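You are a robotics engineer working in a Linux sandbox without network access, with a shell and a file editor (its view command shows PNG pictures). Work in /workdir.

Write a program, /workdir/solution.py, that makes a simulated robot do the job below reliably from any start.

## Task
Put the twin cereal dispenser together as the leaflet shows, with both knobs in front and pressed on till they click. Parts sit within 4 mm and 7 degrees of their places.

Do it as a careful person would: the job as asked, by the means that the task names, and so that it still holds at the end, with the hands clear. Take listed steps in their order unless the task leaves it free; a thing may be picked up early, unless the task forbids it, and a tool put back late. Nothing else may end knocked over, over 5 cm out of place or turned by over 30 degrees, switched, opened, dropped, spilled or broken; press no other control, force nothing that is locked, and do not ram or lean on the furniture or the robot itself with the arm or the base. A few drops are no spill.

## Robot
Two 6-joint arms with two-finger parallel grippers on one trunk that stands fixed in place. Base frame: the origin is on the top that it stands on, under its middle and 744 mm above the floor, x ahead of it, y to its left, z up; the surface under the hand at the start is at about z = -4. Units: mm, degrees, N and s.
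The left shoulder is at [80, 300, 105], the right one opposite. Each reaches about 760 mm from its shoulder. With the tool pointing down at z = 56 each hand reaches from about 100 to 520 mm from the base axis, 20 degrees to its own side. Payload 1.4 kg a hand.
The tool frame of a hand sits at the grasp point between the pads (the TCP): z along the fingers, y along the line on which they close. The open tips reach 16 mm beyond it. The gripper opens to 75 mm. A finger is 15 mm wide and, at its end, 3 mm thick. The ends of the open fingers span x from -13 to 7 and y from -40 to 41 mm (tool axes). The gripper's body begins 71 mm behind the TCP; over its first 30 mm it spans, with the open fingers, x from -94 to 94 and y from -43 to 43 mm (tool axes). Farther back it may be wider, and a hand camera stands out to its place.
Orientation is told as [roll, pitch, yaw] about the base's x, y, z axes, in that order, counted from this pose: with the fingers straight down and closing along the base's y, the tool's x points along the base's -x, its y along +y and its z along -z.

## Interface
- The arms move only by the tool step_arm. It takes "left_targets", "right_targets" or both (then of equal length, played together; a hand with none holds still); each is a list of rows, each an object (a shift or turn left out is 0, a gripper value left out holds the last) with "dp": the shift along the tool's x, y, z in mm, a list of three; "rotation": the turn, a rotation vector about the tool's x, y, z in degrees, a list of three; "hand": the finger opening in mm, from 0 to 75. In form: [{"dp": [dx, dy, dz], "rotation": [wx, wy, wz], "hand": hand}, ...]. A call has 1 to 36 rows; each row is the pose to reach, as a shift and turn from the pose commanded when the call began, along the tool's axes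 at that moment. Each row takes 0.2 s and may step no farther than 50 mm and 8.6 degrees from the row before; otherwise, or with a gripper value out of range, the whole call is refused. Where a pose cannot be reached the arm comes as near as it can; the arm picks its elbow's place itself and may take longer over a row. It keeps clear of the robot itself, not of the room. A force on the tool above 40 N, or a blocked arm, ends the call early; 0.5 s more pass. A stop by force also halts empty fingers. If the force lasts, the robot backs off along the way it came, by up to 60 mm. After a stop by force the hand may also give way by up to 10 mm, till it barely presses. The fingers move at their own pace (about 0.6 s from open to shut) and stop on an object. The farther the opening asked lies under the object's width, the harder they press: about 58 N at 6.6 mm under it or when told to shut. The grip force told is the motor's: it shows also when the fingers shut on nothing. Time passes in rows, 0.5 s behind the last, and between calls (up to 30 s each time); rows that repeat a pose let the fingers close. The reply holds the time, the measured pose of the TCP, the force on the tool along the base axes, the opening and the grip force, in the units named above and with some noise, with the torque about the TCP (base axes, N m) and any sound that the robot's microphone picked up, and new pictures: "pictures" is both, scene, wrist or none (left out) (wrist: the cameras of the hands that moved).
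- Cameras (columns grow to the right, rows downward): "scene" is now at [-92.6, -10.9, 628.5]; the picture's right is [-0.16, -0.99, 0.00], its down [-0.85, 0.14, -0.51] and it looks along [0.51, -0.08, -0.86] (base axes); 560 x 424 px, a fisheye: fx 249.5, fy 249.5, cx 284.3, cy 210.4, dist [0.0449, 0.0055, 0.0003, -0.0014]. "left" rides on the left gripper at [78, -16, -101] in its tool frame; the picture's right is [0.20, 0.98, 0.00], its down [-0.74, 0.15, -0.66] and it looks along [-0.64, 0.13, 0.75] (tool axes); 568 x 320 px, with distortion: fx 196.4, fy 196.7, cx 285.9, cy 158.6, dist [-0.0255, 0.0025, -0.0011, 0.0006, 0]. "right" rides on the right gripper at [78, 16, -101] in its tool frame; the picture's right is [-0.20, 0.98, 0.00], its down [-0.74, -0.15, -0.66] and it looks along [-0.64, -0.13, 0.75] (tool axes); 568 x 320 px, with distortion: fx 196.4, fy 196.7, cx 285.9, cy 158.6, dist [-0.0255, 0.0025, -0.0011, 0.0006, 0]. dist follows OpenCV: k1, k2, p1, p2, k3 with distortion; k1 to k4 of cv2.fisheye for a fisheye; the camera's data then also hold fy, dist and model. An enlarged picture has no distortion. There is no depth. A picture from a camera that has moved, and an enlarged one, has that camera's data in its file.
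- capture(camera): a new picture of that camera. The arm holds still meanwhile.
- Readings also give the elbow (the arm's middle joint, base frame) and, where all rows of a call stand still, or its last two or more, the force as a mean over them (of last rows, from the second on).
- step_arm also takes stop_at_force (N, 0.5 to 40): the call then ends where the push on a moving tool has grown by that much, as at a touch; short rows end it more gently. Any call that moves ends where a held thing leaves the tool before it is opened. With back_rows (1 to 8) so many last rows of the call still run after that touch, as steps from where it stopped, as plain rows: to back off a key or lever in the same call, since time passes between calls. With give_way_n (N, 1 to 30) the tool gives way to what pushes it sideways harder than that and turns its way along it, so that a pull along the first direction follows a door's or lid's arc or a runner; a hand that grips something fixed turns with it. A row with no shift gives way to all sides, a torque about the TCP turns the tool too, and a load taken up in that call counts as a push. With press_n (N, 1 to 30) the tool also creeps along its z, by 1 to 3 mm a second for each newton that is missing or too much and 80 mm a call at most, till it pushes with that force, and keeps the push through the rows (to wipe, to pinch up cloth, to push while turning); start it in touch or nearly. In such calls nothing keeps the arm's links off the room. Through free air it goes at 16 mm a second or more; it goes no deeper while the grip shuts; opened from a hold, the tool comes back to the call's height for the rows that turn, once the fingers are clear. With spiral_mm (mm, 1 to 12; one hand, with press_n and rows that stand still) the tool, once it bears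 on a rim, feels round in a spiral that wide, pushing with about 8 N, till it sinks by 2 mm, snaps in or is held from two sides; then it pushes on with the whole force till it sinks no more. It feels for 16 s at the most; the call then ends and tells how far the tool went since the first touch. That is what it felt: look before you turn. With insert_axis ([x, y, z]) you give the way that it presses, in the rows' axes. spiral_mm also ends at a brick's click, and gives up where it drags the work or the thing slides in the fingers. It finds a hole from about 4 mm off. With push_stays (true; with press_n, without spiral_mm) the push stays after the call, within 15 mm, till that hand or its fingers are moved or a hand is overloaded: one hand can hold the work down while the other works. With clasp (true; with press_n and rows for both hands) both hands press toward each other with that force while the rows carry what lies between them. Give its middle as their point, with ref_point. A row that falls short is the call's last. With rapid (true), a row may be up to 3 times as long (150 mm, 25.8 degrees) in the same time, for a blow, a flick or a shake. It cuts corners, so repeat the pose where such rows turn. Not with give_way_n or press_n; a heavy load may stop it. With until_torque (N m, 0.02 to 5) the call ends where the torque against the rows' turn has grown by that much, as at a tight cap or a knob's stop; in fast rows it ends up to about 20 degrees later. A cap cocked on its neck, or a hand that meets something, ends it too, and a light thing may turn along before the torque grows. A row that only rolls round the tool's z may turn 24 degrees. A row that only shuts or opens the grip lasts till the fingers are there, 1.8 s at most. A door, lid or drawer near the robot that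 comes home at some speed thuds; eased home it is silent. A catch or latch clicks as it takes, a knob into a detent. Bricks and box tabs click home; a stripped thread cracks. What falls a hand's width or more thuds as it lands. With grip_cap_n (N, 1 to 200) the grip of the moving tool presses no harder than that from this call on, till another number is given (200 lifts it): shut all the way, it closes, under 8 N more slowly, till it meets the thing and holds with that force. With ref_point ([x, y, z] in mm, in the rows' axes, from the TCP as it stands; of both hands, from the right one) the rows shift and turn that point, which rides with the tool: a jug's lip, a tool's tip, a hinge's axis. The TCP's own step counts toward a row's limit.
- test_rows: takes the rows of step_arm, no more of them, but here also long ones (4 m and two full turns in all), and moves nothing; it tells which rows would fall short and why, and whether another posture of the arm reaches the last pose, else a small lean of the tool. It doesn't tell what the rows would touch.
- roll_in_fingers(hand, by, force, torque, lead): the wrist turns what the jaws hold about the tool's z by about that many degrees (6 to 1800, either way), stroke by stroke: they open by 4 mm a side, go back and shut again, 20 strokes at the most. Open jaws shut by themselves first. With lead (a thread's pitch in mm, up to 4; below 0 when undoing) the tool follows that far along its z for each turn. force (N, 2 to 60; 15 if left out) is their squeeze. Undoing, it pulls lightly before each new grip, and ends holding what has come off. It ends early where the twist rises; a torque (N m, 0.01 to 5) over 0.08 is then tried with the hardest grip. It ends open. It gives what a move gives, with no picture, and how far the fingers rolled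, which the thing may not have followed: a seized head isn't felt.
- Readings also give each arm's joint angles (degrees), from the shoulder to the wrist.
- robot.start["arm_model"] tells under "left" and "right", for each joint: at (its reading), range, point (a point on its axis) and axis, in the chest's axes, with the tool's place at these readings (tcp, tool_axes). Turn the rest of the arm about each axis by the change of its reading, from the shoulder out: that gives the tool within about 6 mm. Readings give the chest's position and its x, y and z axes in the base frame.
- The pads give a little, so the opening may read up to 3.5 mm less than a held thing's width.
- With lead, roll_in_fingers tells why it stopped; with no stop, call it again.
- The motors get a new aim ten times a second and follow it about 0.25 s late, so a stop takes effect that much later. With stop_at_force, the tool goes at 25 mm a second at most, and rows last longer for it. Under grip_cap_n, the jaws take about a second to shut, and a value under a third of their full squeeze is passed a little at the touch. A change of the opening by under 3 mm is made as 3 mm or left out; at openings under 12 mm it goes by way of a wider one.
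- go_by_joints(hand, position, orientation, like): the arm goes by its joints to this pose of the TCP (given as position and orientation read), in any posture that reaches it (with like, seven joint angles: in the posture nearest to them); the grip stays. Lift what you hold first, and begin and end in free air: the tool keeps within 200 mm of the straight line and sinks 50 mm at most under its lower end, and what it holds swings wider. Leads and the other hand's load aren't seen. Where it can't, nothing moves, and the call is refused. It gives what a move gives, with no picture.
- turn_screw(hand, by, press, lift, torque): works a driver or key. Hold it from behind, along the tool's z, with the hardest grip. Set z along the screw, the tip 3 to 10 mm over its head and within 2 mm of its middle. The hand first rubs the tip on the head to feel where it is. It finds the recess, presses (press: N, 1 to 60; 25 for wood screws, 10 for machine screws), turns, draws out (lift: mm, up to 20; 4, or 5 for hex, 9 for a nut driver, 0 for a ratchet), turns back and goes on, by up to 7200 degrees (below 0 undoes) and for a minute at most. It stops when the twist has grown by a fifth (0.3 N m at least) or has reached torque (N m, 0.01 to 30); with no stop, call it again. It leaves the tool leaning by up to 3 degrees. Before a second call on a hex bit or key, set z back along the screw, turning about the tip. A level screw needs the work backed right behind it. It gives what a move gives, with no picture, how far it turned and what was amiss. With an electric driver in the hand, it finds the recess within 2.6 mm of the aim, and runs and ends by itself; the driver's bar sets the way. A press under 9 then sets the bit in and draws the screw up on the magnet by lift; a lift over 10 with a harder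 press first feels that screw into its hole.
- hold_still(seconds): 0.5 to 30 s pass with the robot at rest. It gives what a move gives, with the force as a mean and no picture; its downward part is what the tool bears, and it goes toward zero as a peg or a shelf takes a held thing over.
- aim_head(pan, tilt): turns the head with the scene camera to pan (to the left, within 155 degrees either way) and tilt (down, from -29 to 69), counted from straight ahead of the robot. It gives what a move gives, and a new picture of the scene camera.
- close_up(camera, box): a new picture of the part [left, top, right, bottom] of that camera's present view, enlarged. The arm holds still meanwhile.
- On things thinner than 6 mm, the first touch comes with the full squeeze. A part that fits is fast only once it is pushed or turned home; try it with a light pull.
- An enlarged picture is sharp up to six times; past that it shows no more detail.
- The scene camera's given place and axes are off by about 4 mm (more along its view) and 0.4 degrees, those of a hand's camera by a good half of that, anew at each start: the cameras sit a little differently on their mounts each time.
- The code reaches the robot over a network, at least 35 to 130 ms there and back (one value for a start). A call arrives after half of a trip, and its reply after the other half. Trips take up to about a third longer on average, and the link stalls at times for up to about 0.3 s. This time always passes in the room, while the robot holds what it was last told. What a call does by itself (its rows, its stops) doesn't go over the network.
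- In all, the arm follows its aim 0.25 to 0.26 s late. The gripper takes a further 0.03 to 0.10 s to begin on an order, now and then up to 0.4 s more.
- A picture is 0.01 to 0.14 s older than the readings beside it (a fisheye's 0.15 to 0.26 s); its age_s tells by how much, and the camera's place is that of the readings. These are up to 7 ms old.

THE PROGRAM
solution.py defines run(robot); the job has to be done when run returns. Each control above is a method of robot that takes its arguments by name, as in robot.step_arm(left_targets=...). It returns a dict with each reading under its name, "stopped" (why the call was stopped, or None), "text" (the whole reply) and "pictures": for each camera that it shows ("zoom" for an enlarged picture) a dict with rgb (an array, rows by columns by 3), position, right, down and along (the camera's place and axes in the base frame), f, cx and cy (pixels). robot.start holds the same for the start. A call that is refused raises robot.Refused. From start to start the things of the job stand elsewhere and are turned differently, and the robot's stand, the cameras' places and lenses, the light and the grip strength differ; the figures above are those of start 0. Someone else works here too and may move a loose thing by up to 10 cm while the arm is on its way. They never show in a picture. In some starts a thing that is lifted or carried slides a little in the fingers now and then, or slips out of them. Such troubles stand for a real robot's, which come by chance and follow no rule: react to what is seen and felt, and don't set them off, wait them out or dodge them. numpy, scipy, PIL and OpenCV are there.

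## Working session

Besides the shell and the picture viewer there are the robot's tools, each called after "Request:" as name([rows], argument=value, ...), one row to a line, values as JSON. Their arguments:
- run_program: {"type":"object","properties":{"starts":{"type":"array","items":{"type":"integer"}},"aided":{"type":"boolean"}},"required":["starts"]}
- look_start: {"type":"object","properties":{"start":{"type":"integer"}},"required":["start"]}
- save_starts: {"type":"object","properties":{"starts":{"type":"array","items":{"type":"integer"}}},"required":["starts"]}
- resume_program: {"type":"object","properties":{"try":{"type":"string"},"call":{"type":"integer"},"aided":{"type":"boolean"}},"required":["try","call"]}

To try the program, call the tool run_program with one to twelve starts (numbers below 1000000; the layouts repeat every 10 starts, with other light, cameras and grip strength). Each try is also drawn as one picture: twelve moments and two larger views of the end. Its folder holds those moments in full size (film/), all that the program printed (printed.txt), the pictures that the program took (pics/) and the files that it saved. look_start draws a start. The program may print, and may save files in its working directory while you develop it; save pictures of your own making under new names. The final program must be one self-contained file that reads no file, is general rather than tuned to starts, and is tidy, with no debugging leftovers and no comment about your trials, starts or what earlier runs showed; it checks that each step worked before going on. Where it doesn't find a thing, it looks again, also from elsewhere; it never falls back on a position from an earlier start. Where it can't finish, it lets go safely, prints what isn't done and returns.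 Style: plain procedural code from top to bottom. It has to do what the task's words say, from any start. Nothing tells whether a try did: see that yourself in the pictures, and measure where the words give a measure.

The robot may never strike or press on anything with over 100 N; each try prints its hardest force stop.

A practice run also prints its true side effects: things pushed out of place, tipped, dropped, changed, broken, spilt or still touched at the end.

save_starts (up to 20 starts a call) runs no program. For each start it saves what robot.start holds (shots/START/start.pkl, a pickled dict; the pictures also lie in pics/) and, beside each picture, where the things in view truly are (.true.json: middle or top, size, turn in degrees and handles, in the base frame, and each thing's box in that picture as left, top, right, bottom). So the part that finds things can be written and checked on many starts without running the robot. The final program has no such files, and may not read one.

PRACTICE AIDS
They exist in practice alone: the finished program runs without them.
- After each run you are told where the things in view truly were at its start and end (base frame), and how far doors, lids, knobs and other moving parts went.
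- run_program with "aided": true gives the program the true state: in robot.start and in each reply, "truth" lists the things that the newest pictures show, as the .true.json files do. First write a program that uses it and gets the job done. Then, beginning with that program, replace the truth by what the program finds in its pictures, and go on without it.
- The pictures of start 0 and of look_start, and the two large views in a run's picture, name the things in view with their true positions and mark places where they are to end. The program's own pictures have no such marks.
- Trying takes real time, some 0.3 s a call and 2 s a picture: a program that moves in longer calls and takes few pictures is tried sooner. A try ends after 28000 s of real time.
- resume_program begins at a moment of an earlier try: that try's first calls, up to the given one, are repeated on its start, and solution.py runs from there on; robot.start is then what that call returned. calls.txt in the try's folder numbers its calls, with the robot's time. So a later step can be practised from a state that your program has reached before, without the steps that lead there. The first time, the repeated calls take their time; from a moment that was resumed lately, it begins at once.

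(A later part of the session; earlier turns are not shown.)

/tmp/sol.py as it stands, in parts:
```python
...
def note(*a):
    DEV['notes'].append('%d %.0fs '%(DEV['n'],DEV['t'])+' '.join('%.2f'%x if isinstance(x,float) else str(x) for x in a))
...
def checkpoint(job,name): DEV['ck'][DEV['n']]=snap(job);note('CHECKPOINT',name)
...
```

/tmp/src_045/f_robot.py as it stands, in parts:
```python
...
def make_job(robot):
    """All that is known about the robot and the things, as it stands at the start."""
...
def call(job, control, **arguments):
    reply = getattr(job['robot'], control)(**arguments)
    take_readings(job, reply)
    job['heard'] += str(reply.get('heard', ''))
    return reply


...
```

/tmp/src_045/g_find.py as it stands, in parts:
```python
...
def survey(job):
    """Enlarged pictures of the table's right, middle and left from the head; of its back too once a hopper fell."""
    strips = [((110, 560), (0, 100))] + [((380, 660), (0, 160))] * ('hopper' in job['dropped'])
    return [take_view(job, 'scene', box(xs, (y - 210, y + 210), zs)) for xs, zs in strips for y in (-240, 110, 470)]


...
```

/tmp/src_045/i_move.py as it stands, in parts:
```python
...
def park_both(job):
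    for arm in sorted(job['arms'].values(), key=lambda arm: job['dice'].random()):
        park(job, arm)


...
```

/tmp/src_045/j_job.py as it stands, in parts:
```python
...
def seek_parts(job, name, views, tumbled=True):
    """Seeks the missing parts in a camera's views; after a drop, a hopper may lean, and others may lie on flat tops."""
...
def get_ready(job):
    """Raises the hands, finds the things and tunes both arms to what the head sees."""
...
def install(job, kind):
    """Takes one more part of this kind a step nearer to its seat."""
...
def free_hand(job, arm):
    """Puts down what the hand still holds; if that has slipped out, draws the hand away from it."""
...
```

View /workdir/runs/045_start802/film.png

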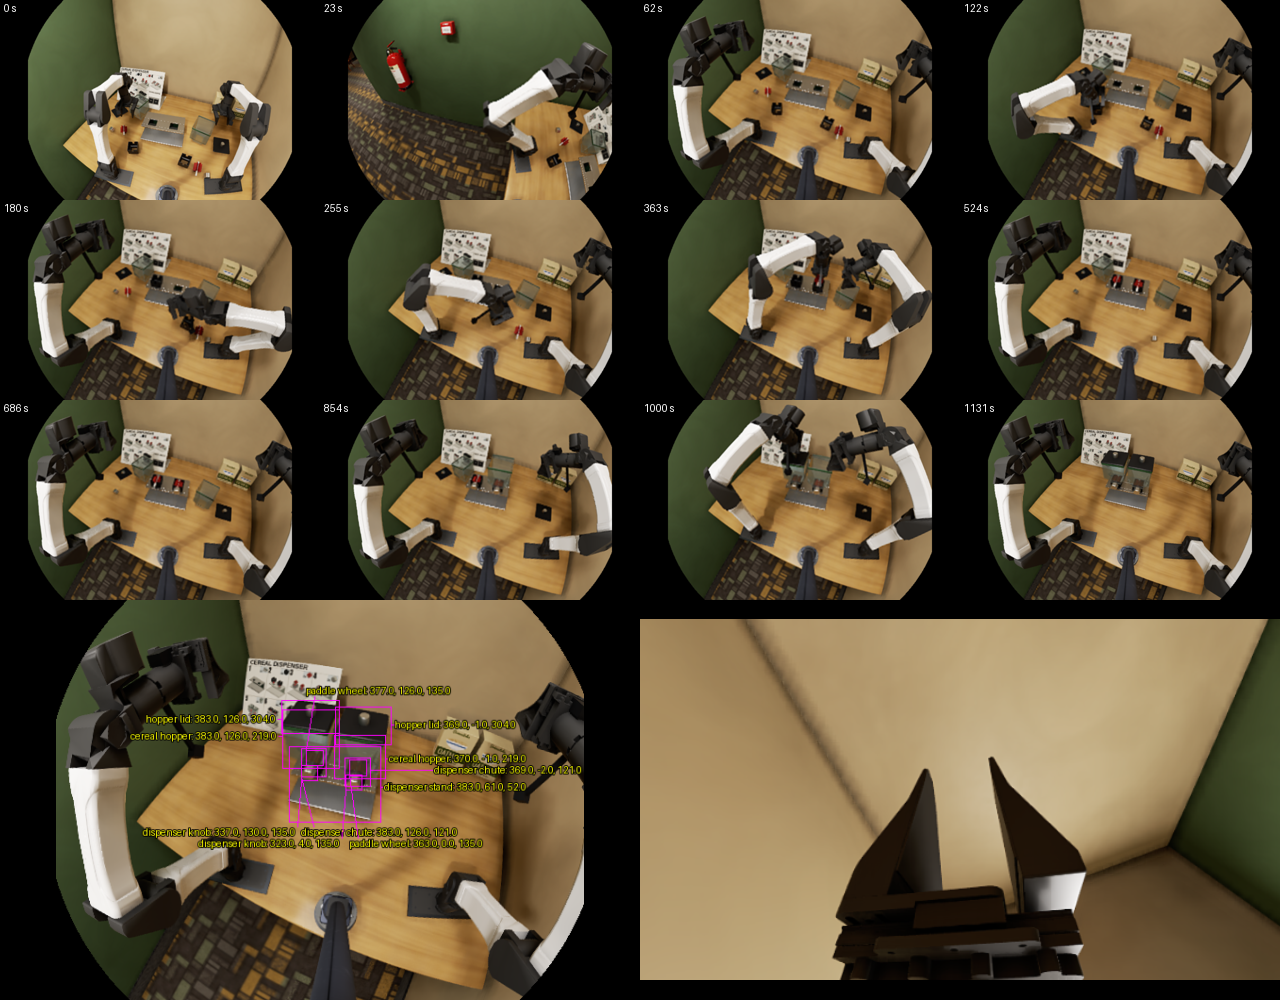

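Request:
run_program(starts=[810,811,812,813,814,815,816,817,818,819])

```text
start 810: the program ran to its end; ended at 1258 s after 795 calls; force stops 0; side effects: none; picture: runs/046_start810/film.png
truly, at the start (base frame, mm): dispenser stand middle [381.0, 75.0, 52.0], turned -99.0 degrees; dispenser chute middle [241.0, 307.0, 26.0], turned -138.0 degrees; paddle wheel middle [259.0, 401.0, 16.0], turned -76.0 degrees; cereal hopper middle [442.0, 312.0, 70.0], turned -94.0 degrees; hopper lid middle [459.0, 490.0, 12.0], turned -101.0 degrees; dispenser chute middle [140.0, 16.0, 26.0], turned -61.0 degrees; paddle wheel middle [222.0, -106.0, 16.0], turned -116.0 degrees; cereal hopper middle [389.0, -148.0, 70.0], turned -110.0 degrees; hopper lid middle [394.0, -343.0, 12.0], turned -85.0 degrees; dispenser knob middle [306.0, 492.0, 12.0], turned -114.0 degrees; dispenser knob middle [233.0, -220.0, 12.0], turned -130.0 degrees; oatmeal box middle [639.0, -340.0, 80.0], turned -102.0 degrees; oatmeal box middle [609.0, -487.0, 80.0], turned -102.0 degrees; cereal dispenser leaflet middle [694.0, 391.0, 128.0], turned -100.0 degrees
truly, at the end (base frame, mm): dispenser stand middle [382.0, 75.0, 52.0], turned -99.0 degrees; dispenser chute middle [384.0, 140.0, 121.0], turned -99.0 degrees; paddle wheel middle [378.0, 140.0, 135.0], turned -99.0 degrees; cereal hopper middle [384.0, 140.0, 219.0], turned -99.0 degrees; hopper lid middle [384.0, 140.0, 304.0], turned -99.0 degrees; dispenser chute middle [365.0, 13.0, 121.0], turned -98.0 degrees; paddle wheel middle [359.0, 15.0, 135.0], turned -98.0 degrees; cereal hopper middle [365.0, 14.0, 219.0], turned -98.0 degrees; hopper lid middle [365.0, 14.0, 304.0], turned -98.0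 degrees; dispenser knob middle [338.0, 146.0, 135.0], turned -99.0 degrees; dispenser knob middle [319.0, 21.0, 135.0], turned -98.0 degrees
Trying again: the left arm stopped: stopped in row 8 (left hand): the held thing left the tool; the commanded pose is now the measured one.
Trying again: the right arm stopped: stopped in row 10 (right hand): the held thing left the tool; the commanded pose is now the measured one.

start 811: the program ran to its end; ended at 2394 s after 7004 calls; force stops 0; side effects: none; picture: runs/046_start811/film.png
truly, at the start (base frame, mm): dispenser stand middle [370.0, 101.0, 53.0], turned -86.0 degrees; dispenser chute middle [172.0, 202.0, 27.0], turned -105.0 degrees; paddle wheel middle [248.0, 323.0, 17.0], turned -106.0 degrees; cereal hopper middle [398.0, 322.0, 71.0], turned -88.0 degrees; hopper lid middle [380.0, 520.0, 13.0], turned -95.0 degrees; dispenser chute middle [226.0, -50.0, 27.0], turned -79.0 degrees; paddle wheel middle [269.0, -184.0, 17.0], turned -116.0 degrees; cereal hopper middle [451.0, -122.0, 71.0], turned -84.0 degrees; hopper lid middle [517.0, -274.0, 13.0], turned -57.0 degrees; dispenser knob middle [128.0, 442.0, 13.0], turned -88.0 degrees; dispenser knob middle [393.0, -330.0, 13.0], turned -89.0 degrees; cereal dispenser leaflet middle [634.0, 403.0, 129.0], turned -87.0 degrees; oatmeal box middle [733.0, -233.0, 81.0], turned -88.0 degrees; oatmeal box middle [739.0, -383.0, 81.0], turned -88.0 degrees
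truly, at the end (base frame, mm): dispenser stand middle [370.0, 101.0, 53.0], turned -86.0 degrees; dispenser chute middle [265.0, 72.0, 30.0], turned 178.0 degrees; paddle wheel middle [248.0, 323.0, 17.0], turned -106.0 degrees; cereal hopper middle [398.0, 322.0, 71.0], turned -88.0 degrees; hopper lid middle [380.0, 520.0, 13.0], turned -95.0 degrees; dispenser chute middle [359.0, 165.0, 122.0], turned -86.0 degrees; paddle wheel middle [269.0, -184.0, 17.0], turned -116.0 degrees; cereal hopper middle [451.0, -122.0, 71.0], turned -84.0 degrees; hopper lid middle [517.0, -274.0, 13.0], turned -57.0 degrees; dispenser knob middle [128.0, 442.0, 13.0], turned -88.0 degrees; dispenser knob middle [393.0, -330.0, 13.0], turned -89.0 degrees
Trying again: the left arm stopped: stopped in row 6 (left hand): the held thing left the tool; the commanded pose is now the measured one.
Trying again: a chute lay so that no hand could take it.
Trying again: a chute lay so that no hand could take it.
Trying again: a chute lay so that no hand could take it.
Trying again: a chute lay so that no hand could take it.
Trying again: a chute lay so that no hand could take it.
Trying again: a chute lay so that no hand could take it.
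Trying again: a chute lay so that no hand could take it.
Not done: the chutes, wheels, knobs, hoppers, lids, as no loose chute is to be found.

start 812: the program ran to its end; ended at 1387 s after 1614 calls; force stops 0; side effects: none; picture: runs/046_start812/film.png
truly, at the start (base frame, mm): dispenser stand middle [383.0, 61.0, 48.0], turned -96.0 degrees; dispenser chute middle [233.0, 219.0, 22.0], turned -79.0 degrees; paddle wheel middle [359.0, 329.0, 12.0], turned -69.0 degrees; cereal hopper middle [528.0, 256.0, 66.0], turned -116.0 degrees; hopper lid middle [548.0, 442.0, 8.0], turned -130.0 degrees; dispenser chute middle [189.0, -77.0, 22.0], turned -110.0 degrees; paddle wheel middle [154.0, -149.0, 12.0], turned -103.0 degrees; cereal hopper middle [363.0, -174.0, 66.0], turned -116.0 degrees; hopper lid middle [314.0, -322.0, 8.0], turned -101.0 degrees; dispenser knob middle [350.0, 422.0, 7.0], turned -102.0 degrees; dispenser knob middle [114.0, -204.0, 7.0], turned -94.0 degrees; oatmeal box middle [637.0, -375.0, 76.0], turned -105.0 degrees; oatmeal box middle [598.0, -520.0, 76.0], turned -105.0 degrees; cereal dispenser leaflet middle [741.0, 307.0, 124.0], turned -102.0 degrees
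truly, at the end (base frame, mm): dispenser stand middle [383.0, 61.0, 48.0], turned -96.0 degrees; dispenser chute middle [383.0, 125.0, 117.0], turned -96.0 degrees; paddle wheel middle [377.0, 126.0, 131.0], turned -96.0 degrees; cereal hopper middle [383.0, 126.0, 215.0], turned -96.0 degrees; hopper lid middle [383.0, 126.0, 300.0], turned -96.0 degrees; dispenser chute middle [369.0, -2.0, 117.0], turned -96.0 degrees; paddle wheel middle [363.0, -2.0, 131.0], turned -96.0 degrees; cereal hopper middle [370.0, -1.0, 215.0], turned -96.0 degrees; hopper lid middle [369.0, -1.0, 300.0], turned -96.0 degrees; dispenser knob middle [337.0, 130.0, 131.0], turned -96.0 degrees; dispenser knob middle [323.0, 2.0, 131.0], turned -96.0 degrees
Trying again: the left arm stopped: stopped in row 15 (left hand): the held thing left the tool; the commanded pose is now the measured one.
Trying again: the right arm stopped: stopped in row 7 (right hand): the held thing left the tool; the commanded pose is now the measured one.

start 813: the program ran to its end; ended at 1162 s after 793 calls; force stops 0; side effects: none; picture: runs/046_start813/film.png
truly, at the start (base frame, mm): dispenser stand middle [412.0, 86.0, 52.0], turned -93.0 degrees; dispenser chute middle [219.0, 258.0, 26.0], turned -70.0 degrees; paddle wheel middle [206.0, 374.0, 16.0], turned -62.0 degrees; cereal hopper middle [426.0, 332.0, 70.0], turned -85.0 degrees; hopper lid middle [411.0, 514.0, 12.0], turned -100.0 degrees; dispenser chute middle [185.0, -42.0, 26.0], turned -92.0 degrees; paddle wheel middle [247.0, -131.0, 16.0], turned -61.0 degrees; cereal hopper middle [390.0, -141.0, 70.0], turned -97.0 degrees; hopper lid middle [440.0, -295.0, 12.0], turned -115.0 degrees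; dispenser knob middle [315.0, 370.0, 12.0], turned -84.0 degrees; dispenser knob middle [319.0, -311.0, 12.0], turned -67.0 degrees; oatmeal box middle [704.0, -270.0, 80.0], turned -91.0 degrees; oatmeal box middle [702.0, -420.0, 80.0], turned -91.0 degrees; cereal dispenser leaflet middle [657.0, 467.0, 128.0], turned -94.0 degrees
truly, at the end (base frame, mm): dispenser stand middle [412.0, 86.0, 52.0], turned -93.0 degrees; dispenser chute middle [408.0, 151.0, 121.0], turned -93.0 degrees; paddle wheel middle [402.0, 152.0, 135.0], turned -93.0 degrees; cereal hopper middle [408.0, 151.0, 219.0], turned -93.0 degrees; hopper lid middle [409.0, 150.0, 304.0], turned -93.0 degrees; dispenser chute middle [402.0, 23.0, 121.0], turned -93.0 degrees; paddle wheel middle [396.0, 24.0, 135.0], turned -92.0 degrees; cereal hopper middle [403.0, 24.0, 219.0], turned -93.0 degrees; hopper lid middle [403.0, 23.0, 304.0], turned -92.0 degrees; dispenser knob middle [362.0, 154.0, 135.0], turned -93.0 degrees; dispenser knob middle [356.0, 26.0, 135.0], turned -92.0 degrees

start 814: the program ran to its end; ended at 1124 s after 770 calls; force stops 0; side effects: none; picture: runs/046_start814/film.png
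truly, at the start (base frame, mm): dispenser stand middle [448.0, 81.0, 47.0], turned -91.0 degrees; dispenser chute middle [221.0, 197.0, 22.0], turned -128.0 degrees; paddle wheel middle [282.0, 379.0, 11.0], turned -118.0 degrees; cereal hopper middle [467.0, 320.0, 66.0], turned -114.0 degrees; hopper lid middle [473.0, 502.0, 7.0], turned -111.0 degrees; dispenser chute middle [232.0, -99.0, 22.0], turned -91.0 degrees; paddle wheel middle [324.0, -133.0, 11.0], turned -109.0 degrees; cereal hopper middle [504.0, -165.0, 66.0], turned -107.0 degrees; hopper lid middle [338.0, -281.0, 7.0], turned -102.0 degrees; dispenser knob middle [324.0, 467.0, 7.0], turned -123.0 degrees; dispenser knob middle [213.0, -274.0, 7.0], turned -82.0 degrees; oatmeal box middle [656.0, -327.0, 76.0], turned -102.0 degrees; oatmeal box middle [626.0, -473.0, 76.0], turned -102.0 degrees; cereal dispenser leaflet middle [688.0, 432.0, 123.0], turned -104.0 degrees
truly, at the end (base frame, mm): dispenser stand middle [449.0, 81.0, 47.0], turned -91.0 degrees; dispenser chute middle [442.0, 146.0, 117.0], turned -91.0 degrees; paddle wheel middle [436.0, 146.0, 130.0], turned -91.0 degrees; cereal hopper middle [443.0, 146.0, 215.0], turned -91.0 degrees; hopper lid middle [442.0, 147.0, 299.0], turned -91.0 degrees; dispenser chute middle [440.0, 18.0, 117.0], turned -91.0 degrees; paddle wheel middle [434.0, 18.0, 130.0], turned -90.0 degrees; cereal hopper middle [441.0, 18.0, 215.0], turned -91.0 degrees; hopper lid middle [441.0, 18.0, 299.0], turned -91.0 degrees; dispenser knob middle [396.0, 146.0, 130.0], turned -91.0 degrees; dispenser knob middle [394.0, 19.0, 130.0], turned -90.0 degrees
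Trying again: the left arm stopped: stopped in row 7 (left hand): the held thing left the tool; the commanded pose is now the measured one.

start 815: the program ran to its end; ended at 1219 s after 939 calls; force stops 0; side effects: none; picture: runs/046_start815/film.png
truly, at the start (base frame, mm): dispenser stand middle [399.0, 96.0, 54.0], turned -77.0 degrees; dispenser chute middle [170.0, 224.0, 28.0], turned -108.0 degrees; paddle wheel middle [203.0, 334.0, 18.0], turned -88.0 degrees; cereal hopper middle [390.0, 318.0, 72.0], turned -73.0 degrees; hopper lid middle [359.0, 466.0, 14.0], turned -59.0 degrees; dispenser chute middle [246.0, -1.0, 28.0], turned -104.0 degrees; paddle wheel middle [243.0, -167.0, 18.0], turned -64.0 degrees; cereal hopper middle [450.0, -134.0, 72.0], turned -77.0 degrees; hopper lid middle [529.0, -263.0, 14.0], turned -74.0 degrees; dispenser knob middle [182.0, 461.0, 14.0], turned -92.0 degrees; dispenser knob middle [265.0, -244.0, 14.0], turned -79.0 degrees; cereal dispenser leaflet middle [580.0, 472.0, 130.0], turned -77.0 degrees; oatmeal box middle [763.0, -218.0, 82.0], turned -81.0 degrees; oatmeal box middle [787.0, -366.0, 82.0], turned -81.0 degrees
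truly, at the end (base frame, mm): dispenser stand middle [399.0, 96.0, 54.0], turned -77.0 degrees; dispenser chute middle [407.0, 33.0, 123.0], turned -76.0 degrees; paddle wheel middle [371.0, 156.0, 137.0], turned -78.0 degrees; cereal hopper middle [377.0, 157.0, 221.0], turned -76.0 degrees; hopper lid middle [377.0, 158.0, 306.0], turned -76.0 degrees; dispenser chute middle [377.0, 157.0, 123.0], turned -77.0 degrees; paddle wheel middle [401.0, 31.0, 137.0], turned -76.0 degrees; cereal hopper middle [407.0, 34.0, 221.0], turned -76.0 degrees; hopper lid middle [408.0, 33.0, 306.0], turned -76.0 degrees; dispenser knob middle [332.0, 148.0, 137.0], turned -78.0 degrees; dispenser knob middle [362.0, 22.0, 137.0], turned -76.0 degrees

start 816: the program ran to its end; ended at 1012 s after 688 calls; force stops 0; side effects: none; picture: runs/046_start816/film.png
truly, at the start (base frame, mm): dispenser stand middle [410.0, 60.0, 54.0], turned -103.0 degrees; dispenser chute middle [289.0, 212.0, 29.0], turned -133.0 degrees; paddle wheel middle [229.0, 370.0, 18.0], turned -110.0 degrees; cereal hopper middle [465.0, 280.0, 73.0], turned -95.0 degrees; hopper lid middle [524.0, 464.0, 14.0], turned -108.0 degrees; dispenser chute middle [186.0, -85.0, 29.0], turned -55.0 degrees; paddle wheel middle [281.0, -162.0, 18.0], turned -124.0 degrees; cereal hopper middle [430.0, -169.0, 73.0], turned -110.0 degrees; hopper lid middle [339.0, -338.0, 14.0], turned -78.0 degrees; dispenser knob middle [381.0, 493.0, 14.0], turned -105.0 degrees; dispenser knob middle [173.0, -264.0, 14.0], turned -98.0 degrees; oatmeal box middle [668.0, -346.0, 83.0], turned -101.0 degrees; oatmeal box middle [639.0, -493.0, 83.0], turned -101.0 degrees; cereal dispenser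 leaflet middle [700.0, 330.0, 130.0], turned -103.0 degrees
truly, at the end (base frame, mm): dispenser stand middle [410.0, 60.0, 54.0], turned -103.0 degrees; dispenser chute middle [417.0, 124.0, 124.0], turned -104.0 degrees; paddle wheel middle [411.0, 125.0, 138.0], turned -104.0 degrees; cereal hopper middle [418.0, 124.0, 222.0], turned -103.0 degrees; hopper lid middle [418.0, 124.0, 306.0], turned -103.0 degrees; dispenser chute middle [388.0, -1.0, 124.0], turned -103.0 degrees; paddle wheel middle [382.0, 0.0, 138.0], turned -104.0 degrees; cereal hopper middle [388.0, -1.0, 222.0], turned -104.0 degrees; hopper lid middle [388.0, 0.0, 306.0], turned -104.0 degrees; dispenser knob middle [372.0, 135.0, 138.0], turned -104.0 degrees; dispenser knob middle [343.0, 10.0, 138.0], turned -104.0 degrees
Trying again: the left arm stopped: stopped in row 4 (left hand): the held thing left the tool; the commanded pose is now the measured one.
Trying again: the left arm stopped: stopped in row 7 (left hand): the held thing left the tool; the commanded pose is now the measured one.

start 817: the program ran to its end; ended at 963 s after 677 calls; force stops 0; side effects: none; picture: runs/046_start817/film.png
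truly, at the start (base frame, mm): dispenser stand middle [382.0, 61.0, 53.0], turned -104.0 degrees; dispenser chute middle [201.0, 240.0, 27.0], turned -132.0 degrees; paddle wheel middle [318.0, 347.0, 17.0], turned -98.0 degrees; cereal hopper middle [446.0, 271.0, 71.0], turned -103.0 degrees; hopper lid middle [475.0, 455.0, 13.0], turned -111.0 degrees; dispenser chute middle [230.0, -123.0, 27.0], turned -50.0 degrees; paddle wheel middle [211.0, -215.0, 17.0], turned -84.0 degrees; cereal hopper middle [430.0, -174.0, 71.0], turned -109.0 degrees; hopper lid middle [394.0, -357.0, 13.0], turned -122.0 degrees; dispenser knob middle [368.0, 426.0, 13.0], turned -92.0 degrees; dispenser knob middle [224.0, -306.0, 13.0], turned -125.0 degrees; oatmeal box middle [666.0, -344.0, 81.0], turned -99.0 degrees; oatmeal box middle [643.0, -492.0, 81.0], turned -99.0 degrees
truly, at the end (base frame, mm): dispenser stand middle [382.0, 61.0, 53.0], turned -104.0 degrees; dispenser chute middle [391.0, 125.0, 122.0], turned -105.0 degrees; paddle wheel middle [384.0, 127.0, 136.0], turned -106.0 degrees; cereal hopper middle [391.0, 125.0, 220.0], turned -105.0 degrees; hopper lid middle [391.0, 126.0, 305.0], turned -105.0 degrees; dispenser chute middle [360.0, 1.0, 122.0], turned -104.0 degrees; paddle wheel middle [354.0, 3.0, 136.0], turned -104.0 degrees; cereal hopper middle [360.0, 1.0, 220.0], turned -105.0 degrees; hopper lid middle [359.0, 2.0, 305.0], turned -105.0 degrees; dispenser knob middle [346.0, 138.0, 136.0], turned -106.0 degrees; dispenser knob middle [315.0, 12.0, 136.0], turned -104.0 degrees

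start 818: the program ran to its end; ended at 1268 s after 1003 calls; force stops 0; side effects: none; picture: runs/046_start818/film.png
truly, at the start (base frame, mm): dispenser stand middle [380.0, 36.0, 55.0], turned -100.0 degrees; dispenser chute middle [357.0, 251.0, 30.0], turned -123.0 degrees; paddle wheel middle [225.0, 333.0, 19.0], turned -94.0 degrees; cereal hopper middle [497.0, 258.0, 74.0], turned -111.0 degrees; hopper lid middle [533.0, 425.0, 15.0], turned -94.0 degrees; dispenser chute middle [323.0, -166.0, 30.0], turned -121.0 degrees; paddle wheel middle [138.0, -113.0, 19.0], turned -115.0 degrees; cereal hopper middle [463.0, -211.0, 74.0], turned -108.0 degrees; hopper lid middle [286.0, -360.0, 15.0], turned -132.0 degrees; dispenser knob middle [425.0, 466.0, 15.0], turned -68.0 degrees; dispenser knob middle [233.0, -224.0, 15.0], turned -77.0 degrees; oatmeal box middle [623.0, -393.0, 84.0], turned -105.0 degrees; oatmeal box middle [584.0, -538.0, 84.0], turned -105.0 degrees
truly, at the end (base frame, mm): dispenser stand middle [380.0, 36.0, 55.0], turned -100.0 degrees; dispenser chute middle [383.0, 100.0, 125.0], turned -101.0 degrees; paddle wheel middle [377.0, 102.0, 139.0], turned -103.0 degrees; cereal hopper middle [384.0, 100.0, 223.0], turned -101.0 degrees; hopper lid middle [385.0, 101.0, 307.0], turned -102.0 degrees; dispenser chute middle [362.0, -26.0, 125.0], turned -100.0 degrees; paddle wheel middle [356.0, -25.0, 139.0], turned -100.0 degrees; cereal hopper middle [362.0, -25.0, 223.0], turned -100.0 degrees; hopper lid middle [361.0, -26.0, 307.0], turned -100.0 degrees; dispenser knob middle [338.0, 110.0, 139.0], turned -103.0 degrees; dispenser knob middle [316.0, -18.0, 139.0], turned -100.0 degrees

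start 819: the program ran to its end; ended at 1049 s after 777 calls; force stops 0; side effects: none; picture: runs/046_start819/film.png
truly, at the start (base frame, mm): dispenser stand middle [391.0, 188.0, 55.0], turned -86.0 degrees; dispenser chute middle [161.0, 310.0, 29.0], turned -84.0 degrees; paddle wheel middle [223.0, 415.0, 19.0], turned -69.0 degrees; cereal hopper middle [377.0, 408.0, 73.0], turned -78.0 degrees; hopper lid middle [364.0, 608.0, 15.0], turned -128.0 degrees; dispenser chute middle [127.0, 39.0, 29.0], turned -61.0 degrees; paddle wheel middle [192.0, -97.0, 19.0], turned -89.0 degrees; cereal hopper middle [387.0, -34.0, 73.0], turned -85.0 degrees; hopper lid middle [365.0, -169.0, 15.0], turned -91.0 degrees; dispenser knob middle [188.0, 527.0, 15.0], turned -56.0 degrees; dispenser knob middle [266.0, -185.0, 15.0], turned -67.0 degrees; oatmeal box middle [694.0, -302.0, 83.0], turned -87.0 degrees; oatmeal box middle [685.0, -152.0, 83.0], turned -87.0 degrees; cereal dispenser leaflet middle [589.0, 461.0, 131.0], turned -81.0 degrees
truly, at the end (base frame, mm): dispenser stand middle [391.0, 188.0, 55.0], turned -86.0 degrees; dispenser chute middle [379.0, 252.0, 124.0], turned -86.0 degrees; paddle wheel middle [373.0, 251.0, 138.0], turned -87.0 degrees; cereal hopper middle [380.0, 251.0, 222.0], turned -87.0 degrees; hopper lid middle [379.0, 252.0, 307.0], turned -87.0 degrees; dispenser chute middle [388.0, 124.0, 124.0], turned -86.0 degrees; paddle wheel middle [381.0, 124.0, 138.0], turned -86.0 degrees; cereal hopper middle [388.0, 124.0, 222.0], turned -86.0 degrees; hopper lid middle [389.0, 125.0, 307.0], turned -86.0 degrees; dispenser knob middle [333.0, 249.0, 138.0], turned -87.0 degrees; dispenser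 knob middle [342.0, 121.0, 138.0], turned -86.0 degrees
```

```bash
cd /workdir; cat dev/p1.py dev/p2.py; grep -v 'close_up\|test_rows\|capture' runs/046_start811/calls.txt | awk '{printf "%s:%s ", $1,$2}' | cut -c1-2500; ls runs/046_start811/pics | wc -l; awk '{print $NF}' runs/046_start811/calls.txt | sort | uniq -c
```

```text
exec(open('tools/dv.py').read())
run=tuple(int(x) for x in sys.argv[1].split(','))
ns=[int(x) for x in sys.argv[4:]]
ims=[]
for n in ns:
    im=Image.open(pic_of(run,n)).convert('RGB');s=float(sys.argv[3])*min(568/im.width,400/im.height)
    a=np.array(im.resize((int(im.width*s),int(im.height*s)),Image.LANCZOS));a=(255*(a/255)**.75).astype(np.uint8)
    cv2.putText(a,str(n),(20,16),0,.5,(0,255,0));ims.append(a)
mont(ims,'v/a.png',int(sys.argv[2]),label=False)
import sys
rows=[l.split() for l in open('runs/%s/calls.txt'%sys.argv[1])]
s=''
for r in rows:
    if r and r[0].isdigit() and float(sys.argv[2])<=float(r[1])<=float(sys.argv[3]):
        c={'step_arm':'s','close_up':'z','capture':'c','test_rows':'','hold_still':'H','go_by_joints':'G'}.get(r[3],r[3])
        s+=(' %s:'%r[0] if c and c in 'zc' and s[-1:] not in 'zc' else '')+c
print(s)
1:2.4 3:5.6 5:10.7 6:14.7 7:18.5 8:19.2 9:23.1 10:23.9 11:25.9 45:81.7 48:91.1 51:99.0 52:103.2 53:107.1 56:113.7 57:117.7 60:126.8 148:142.9 151:146.3 153:149.2 154:152.5 155:156.0 157:158.0 158:160.0 160:166.2 162:168.7 163:170.9 164:171.7 165:172.8 166:175.4 167:182.4 179:190.3 182:193.4 183:196.4 185:199.3 186:202.7 188:204.7 189:206.6 191:209.5 192:212.0 193:213.2 194:215.0 195:220.4 196:221.2 217:264.7 227:285.6 808:355.6 829:400.0 839:421.6 840:427.4 850:448.7 851:453.7 861:467.9 1589:558.3 1610:601.8 1620:622.6 1621:628.0 1631:647.4 1632:652.8 1642:669.2 2312:746.4 2333:789.8 2343:811.0 2344:817.5 2354:837.8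 2355:842.5 2365:856.5 2366:860.5 2367:864.2 2377:883.2 2378:887.0 3208:978.6 3209:982.9 3211:985.8 3212:989.8 3213:993.8 3234:1034.2 3244:1053.5 3245:1059.8 3255:1077.7 3256:1083.1 3266:1097.5 4093:1185.9 4094:1190.7 4096:1193.4 4097:1199.2 4098:1202.4 4099:1205.0 4100:1209.0 4101:1213.1 4122:1255.8 4132:1276.1 4133:1282.6 4143:1302.6 4144:1308.3 4146:1316.3 4147:1322.3 4157:1341.6 4158:1347.7 4168:1369.5 4170:1374.8 4171:1379.8 4174:1382.7 4176:1385.6 4177:1388.8 4179:1390.2 4180:1392.4 4182:1399.8 4183:1404.6 4184:1409.2 4188:1412.1 4192:1415.2 4193:1417.2 4194:1419.2 4195:1421.2 4199:1425.6 4203:1427.5 4204:1428.7 4205:1431.3 4209:1438.3 4210:1442.9 4211:1447.5 4231:1484.4 4241:1502.4 4242:1507.8 4252:1527.3 4253:1532.5 4263:1548.9 4264:1555.6 4274:1575.3 5492:1698.8 5512:1738.5 5522:1759.1 5523:1764.5 5533:1783.2 5534:1788.3 5544:1805.3 5545:1809.4 5546:1813.3 5556:1831.7 5557:1835.7 6804:1964.9 6824:2007.4 6834:2026.8 6835:2033.1 6845:2052.0 6846:2057.0 6856:2072.8 6857:2078.7 6867:2100.2 6868:2106.5 6878:2126.4 6898:2160.5 6908:2177.7 6909:2183.5 6919:2203.5 6920:2208.9 6930:2229.8 6931:2236.5 6941:2258.2 6961:2296.9 6971:2317.4 6972:2322.6 6982:2342.4 6983:2347.8 6993:2366.7 6994:2373.5 7004:2394.2 
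1338
      3 aim_head
     54 capture
    609 close_up
      3 go_by_joints
      8 hold_still
    154 step_arm
   6173 test_rows
```

View /workdir/runs/046_start811/film.png

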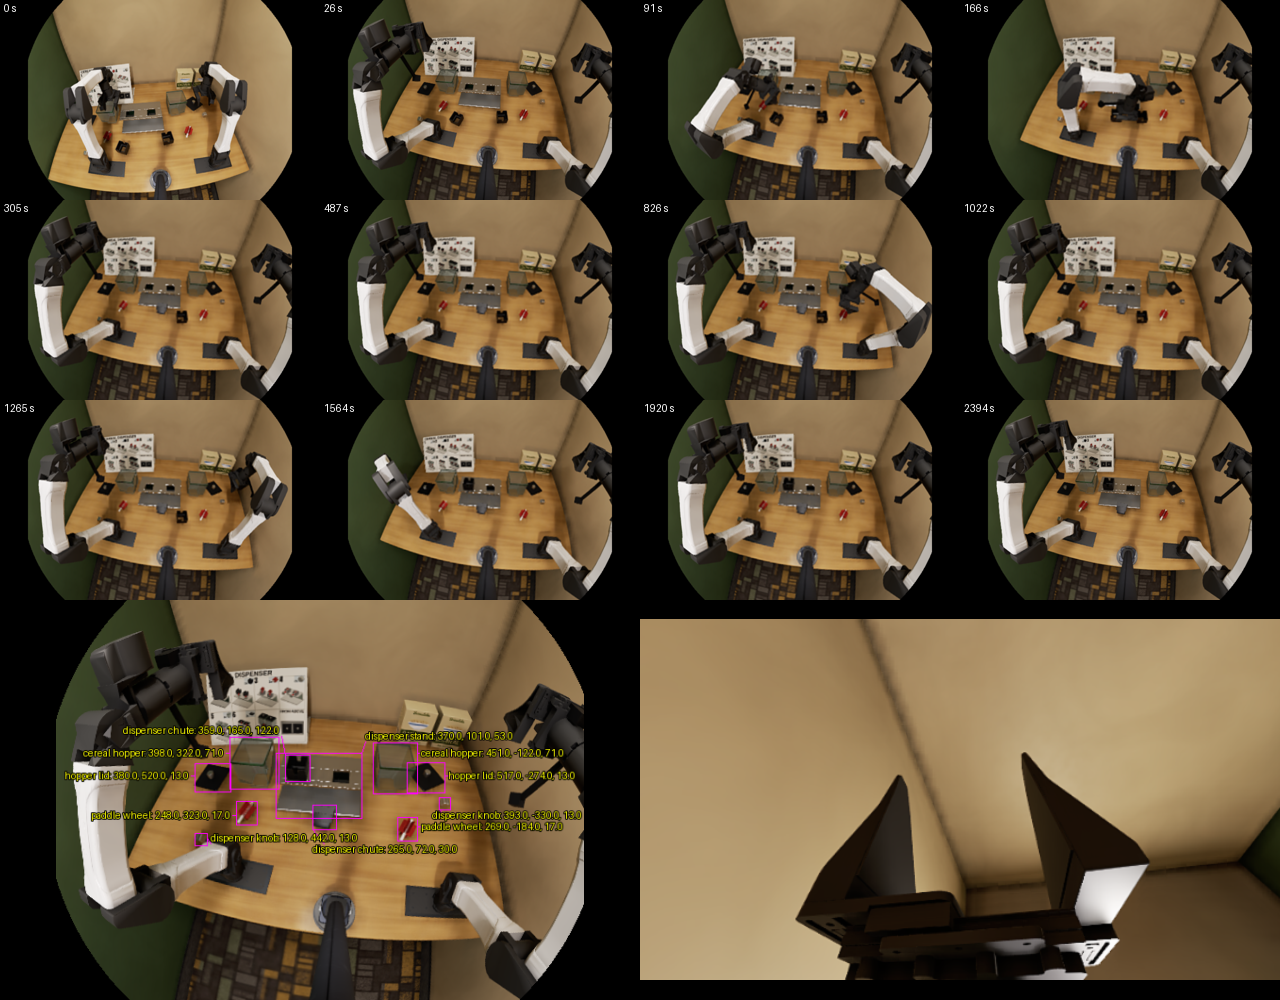

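```bash
cd /workdir && python3 dev/p2.py 046_start811 200 430; python3 dev/p1.py 46,811 5 0.5 198 199 206 207 208 209 210 211 212 213 214 215 216 218 219 220 221 222 223 224
```

```text
s 187:zss 190:zsHsssG 197:zzzzzzzzzzzzzzzzzzzzs 218:czzzzzzzzsH 809:zzzzzzzzzzzzzzzzzzzzs 830:czzzzzzzzss 841:c
```

View /workdir/v/a.png

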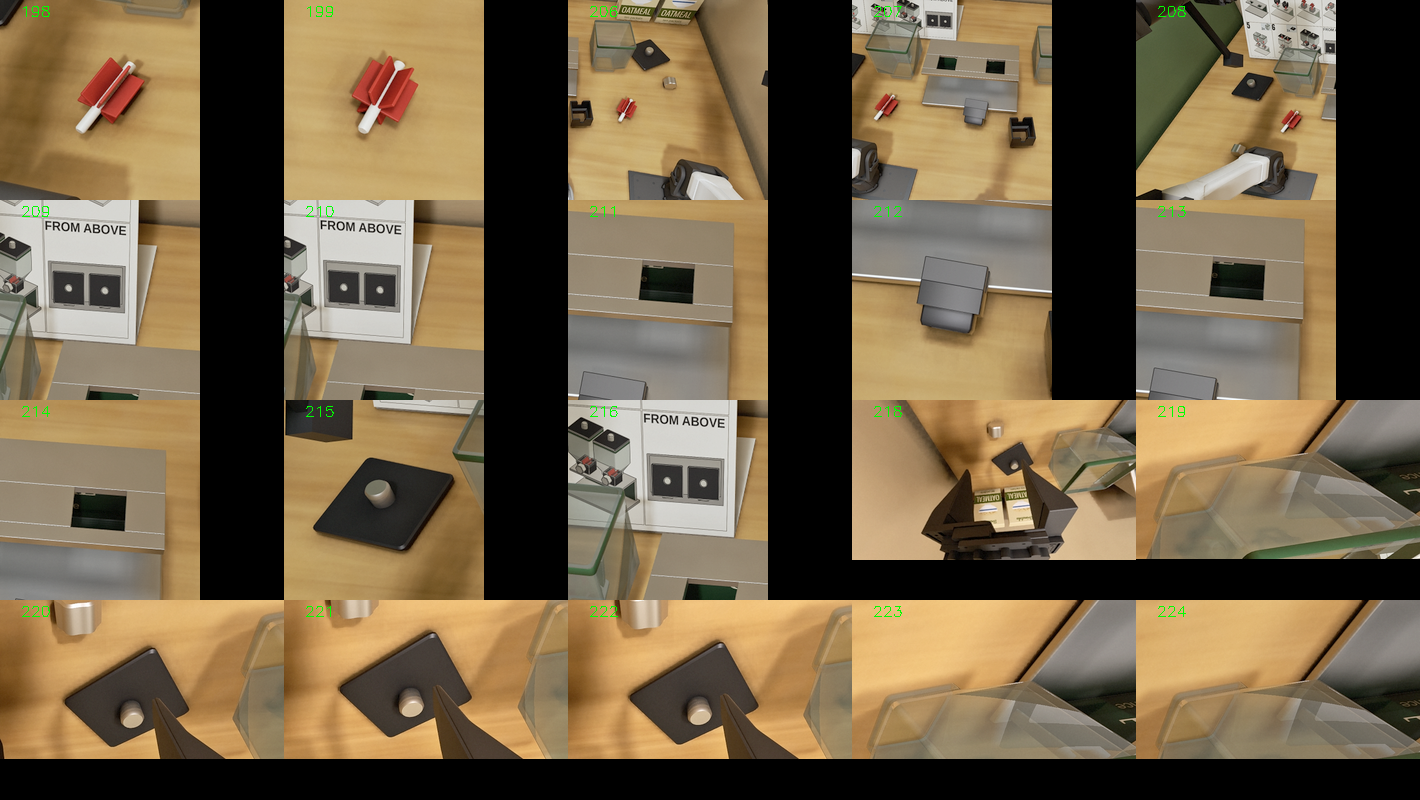

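```bash
cd /workdir && cat > dev/m10.py <<'E'
def dev_run(robot):
    job=make_job(robot);get_ready(job)
    try: install(job,'chute')
    except Setback as s: note('SETBACK',s);call(job,'hold_still',seconds=2)
    for arm in job['arms'].values(): free_hand(job,arm)
    park_both(job);checkpoint(job,'x')
    note('TRUE',[(t['name'][-6:],t['centre'],t['yaw']) for t in call(job,'capture',camera='scene').get('truth',[]) if 'chute' in t['name']])
    seek_parts(job,'scene',survey(job))
E
tools/mk.sh dev/m10.py; sed -n '/^def make_view/,/^def fit/p' src/d_fit.py | grep -v '^$' | head -120
```

```text
def make_view(picture, camera):
    """A picture with its camera's frame and its slopes of brightness and colour."""
    rgb = cv2.GaussianBlur(np.asarray(picture['rgb'], np.float32), (0, 0), 0.9)
    mixed = rgb @ np.float32([[0.33, 0.7, 0.35], [0.34, -0.7, 0.35], [0.33, 0, -0.7]])
    level = 8 * (cv2.GaussianBlur(mixed[..., 0], (0, 0), 6)[..., None] + 25)
    slopes = [cv2.Sobel(mixed, cv2.CV_32F, *order) / level for order in ((1, 0), (0, 1))]
    return dict(picture, camera=camera, smooth=rgb, slopes=slopes, size=np.array(rgb.shape[1::-1]))
def project(view, points):
    """Pixels of points given in the world."""
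    p = apply(inv(where(view['camera'])), points)
    xy = p[..., :2] / np.maximum(p[..., 2:], 1.0)
    r = np.maximum(norm(xy, axis=-1, keepdims=True), 1e-9)
    if view.get('model') == 'fisheye':
        a = np.arctan(r)
        xy = xy * a * np.polyval(list(view['dist'])[::-1] + [1], a * a) / r
    elif 'dist' in view:
        k1, k2, p1, p2, k3 = view['dist']
        r2, skew = np.minimum(r * r, 5), np.array([p2, p1])
        xy = xy * (np.polyval([k3, k2, k1, 1], r2) + 2 * (np.clip(xy, -3, 3) @ skew)[..., None]) + r2 * skew
    return xy * [view['f'], view.get('fy', view['f'])] + [view['cx'], view['cy']]
def in_picture(view, pixels, border=3):
    return ((pixels > border) & (pixels < view['size'] - 1 - border)).all(-1)
def hidden(frame, points, eye, grown):
    """Which points the frame's shape, grown by so much, hides from the eye."""
    back = inv(where(frame))
    points, eye = apply(back, points), apply(back, eye)
    result = np.zeros(len(points), bool)
    for solid in (frame['shape']['solids'][k] for k in frame['shape']['opaque']):
        start = points @ solid[:, :3].T + solid[:, 3] - grown
        rate = (eye - points) @ solid[:, :3].T + 1e-9
        enters = np.where(rate < 0, -start / rate, 0).max(1, initial=0)
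        leaves = np.where(rate > 0, -start / rate, 1).min(1, initial=1)
        result |= enters < leaves
    return result
def visible_edges(view, frame, blockers=()):
    """Edge samples in view: world points, pixels, outward normals, and which form an outline."""
    shape, T = frame['shape'], where(frame)
    eye = where(view['camera'])[:3, 3]
    sight = apply(inv(T), eye) - shape['point']
    front1, front2 = (shape['n1'] * sight).sum(1) > 0, (shape['n2'] * sight).sum(1) > 0
    sharp = (shape['n1'] * shape['n2']).sum(1) < 0.82
    chosen = np.flatnonzero((front1 != front2) | (front1 & sharp))
    points = apply(T, shape['point'][chosen])
    pixels = project(view, points)
    run = project(view, points + 0.1 * shape['tangent'][chosen] @ T[:3, :3].T) - pixels
    length = norm(run, axis=1) + 1e-9
    normals = run[:, ::-1] * [1, -1] / length[:, None]
    outward = project(view, points + 0.1 * (shape['n1'] + shape['n2'])[chosen] @ T[:3, :3].T) - pixels
    normals *= np.where((outward * normals).sum(1) < 0, -1, 1)[:, None]
    keep = in_picture(view, pixels) & (length > 0.03 * view['f'] / norm(points - eye, axis=1))
    keep &= ~hidden(frame, points, eye, -0.2)
    for other in blockers:
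        if other is not frame:
            keep[keep] = ~hidden(other, points[keep], eye, other['shape'].get('grown', -0.2))
    return points[keep], pixels[keep], normals[keep], (front1 != front2)[chosen][keep]
def sample(image, pixels):
    pixels = pixels.astype(np.float32)
    return cv2.remap(image, pixels[..., 0], pixels[..., 1], cv2.INTER_LINEAR)
def edges_nearby(view, pixels, normals, reach, count=5):
    """Offsets and strengths of the clearest edges that cross each normal."""
    steps = np.arange(-reach, reach + 1)
    line = pixels[:, None] + steps[:, None] * normals[:, None]
    tangents = normals[:, ::-1] * [1, -1]
    gx, gy = (np.mean([sample(slope, line + s * tangents[:, None]) for s in (-2, 0, 2)], axis=0)
              for slope in view['slopes'])
    nx, ny = normals.T[..., None, None]
    across, lengthwise = norm(gx * nx + gy * ny, axis=2), norm(gx * ny - gy * nx, axis=2)
    before, here, after = across[:, :-2], across[:, 1:-1], across[:, 2:]
    bend = np.maximum(2 * here - before - after, 1e-9)
    power = np.clip(np.minimum(here - 1.5 * lengthwise[:, 1:-1], 4 * bend), 0, None)
    power = power * ((here > before) & (here >= after))
    best = np.argsort(-power, axis=1)[:, :count]
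    power = np.take_along_axis(power, best, 1)
    places = np.take_along_axis(steps[1:-1] + np.clip((after - before) / (2 * bend), -1, 1), best, 1)
    return places, 0.7 * power ** 2 / (power ** 2 + 0.012 ** 2) + 0.3 * power / (power + 0.06)
def pixel_rates(view, frame, points, pixels, free):
    """How the pixels move with each free coordinate, per unit of its spread."""
    per_mm = np.stack([(project(view, points + 0.01 * axis) - pixels) * 100 for axis in np.eye(3)], axis=2)
    columns = []
    for loose, spread in free:
        sign = sum(f is loose for f in lineage(frame)) - sum(f is loose for f in lineage(view['camera']))
        T = where(loose)
        shifts = np.broadcast_to(T[:3, :3], (len(points), 3, 3))
        turns = np.radians(np.cross(T[:3, :3].T, (points - T[:3, 3])[:, None])).transpose(0, 2, 1)
        columns.append(sign * per_mm @ np.concatenate([shifts, turns], axis=2) @ spread)
    return np.concatenate(columns, axis=2)
def precision(view, points):
    """How many pixels an edge at each point may be off, through the picture and through the shape."""
    return np.hypot(0.5, 0.3 * view['f'] / apply(inv(where(view['camera'])), points)[:, 2:])
def gather_edges(views, frames, free, blockers, width):
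    """For all samples: rates, offsets and strengths of edges nearby, in units of their precision."""
    rows = []
    for view, (index, frame) in itertools.product(views, enumerate(frames)):
        points, pixels, normals, outline = visible_edges(view, frame, blockers)
        if len(points) < 4:
            continue
        rates = np.einsum('na,nak->nk', normals, pixel_rates(view, frame, points, pixels, free))
        unit = precision(view, points)
        reach = np.percentile(width * norm(rates, axis=1) + 4 * unit[:, 0], 80)
        places, strength = edges_nearby(view, pixels, normals, int(np.clip(reach, 5, 70)))
        weight = np.where(outline, 1.0, 0.6) * frame['shape']['spacing'] / 12
        rows.append((rates / unit, places / unit, strength, weight, np.full(len(points), index)))
    return [np.concatenate(column) for column in zip(*rows)]
def settle_on_edges(edges, here, guesses, blur):
    """Draws each guess to the edges near it, ever more sharply; gives the best one."""
    rates, places, strength, weight, _ = edges
    for sigma in np.r_[np.geomspace(max(blur, 1.2), 1.2, 9), 1.2, 1.2]:
        shift = (guesses - here) @ rates.T
        match = strength * np.exp(-0.5 * ((places - shift[..., None]) / sigma) ** 2)
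        share = match ** 2 / (0.03 + (match ** 2).sum(2, keepdims=True)) * (weight[:, None] * 1.2 / sigma)
        stiffness = (rates.T * share.sum(2)[:, None]) @ rates
        pull = (share * places).sum(2) @ rates + stiffness @ here
        stiffness += np.eye(len(here))
        guesses = np.linalg.solve(stiffness, pull[..., None])[..., 0]
    best = np.argmax(3 * match.max(2) @ weight - 0.5 * (guesses ** 2).sum(1))
    return guesses[best], match[best].max(1), stiffness[best]
def fit(views, frames, free, blockers=(), tries=40):
```

Request:
run_program(starts=[811], aided=true)

```text
start 811: the program ran to its end; ended at 163 s after 171 calls; force stops 0; side effects: none; picture: runs/047_start811/film.png
truly, at the start (base frame, mm): dispenser stand middle [370.0, 101.0, 53.0], turned -86.0 degrees; dispenser chute middle [172.0, 202.0, 27.0], turned -105.0 degrees; paddle wheel middle [248.0, 323.0, 17.0], turned -106.0 degrees; cereal hopper middle [398.0, 322.0, 71.0], turned -88.0 degrees; hopper lid middle [380.0, 520.0, 13.0], turned -95.0 degrees; dispenser chute middle [226.0, -50.0, 27.0], turned -79.0 degrees; paddle wheel middle [269.0, -184.0, 17.0], turned -116.0 degrees; cereal hopper middle [451.0, -122.0, 71.0], turned -84.0 degrees; hopper lid middle [517.0, -274.0, 13.0], turned -57.0 degrees; dispenser knob middle [128.0, 442.0, 13.0], turned -88.0 degrees; dispenser knob middle [393.0, -330.0, 13.0], turned -89.0 degrees; cereal dispenser leaflet middle [634.0, 403.0, 129.0], turned -87.0 degrees; oatmeal box middle [733.0, -233.0, 81.0], turned -88.0 degrees; oatmeal box middle [739.0, -383.0, 81.0], turned -88.0 degrees
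truly, at the end (base frame, mm): dispenser stand middle [370.0, 101.0, 53.0], turned -86.0 degrees; dispenser chute middle [197.0, 91.0, 27.0], turned -173.0 degrees; paddle wheel middle [248.0, 323.0, 17.0], turned -106.0 degrees; cereal hopper middle [398.0, 322.0, 71.0], turned -88.0 degrees; hopper lid middle [380.0, 520.0, 13.0], turned -95.0 degrees; dispenser chute middle [226.0, -50.0, 27.0], turned -79.0 degrees; paddle wheel middle [269.0, -184.0, 17.0], turned -116.0 degrees; cereal hopper middle [451.0, -122.0, 71.0], turned -84.0 degrees; hopper lid middle [517.0, -274.0, 13.0], turned -57.0 degrees; dispenser knob middle [128.0, 442.0, 13.0], turned -88.0 degrees; dispenser knob middle [393.0, -330.0, 13.0], turned -89.0 degrees
```

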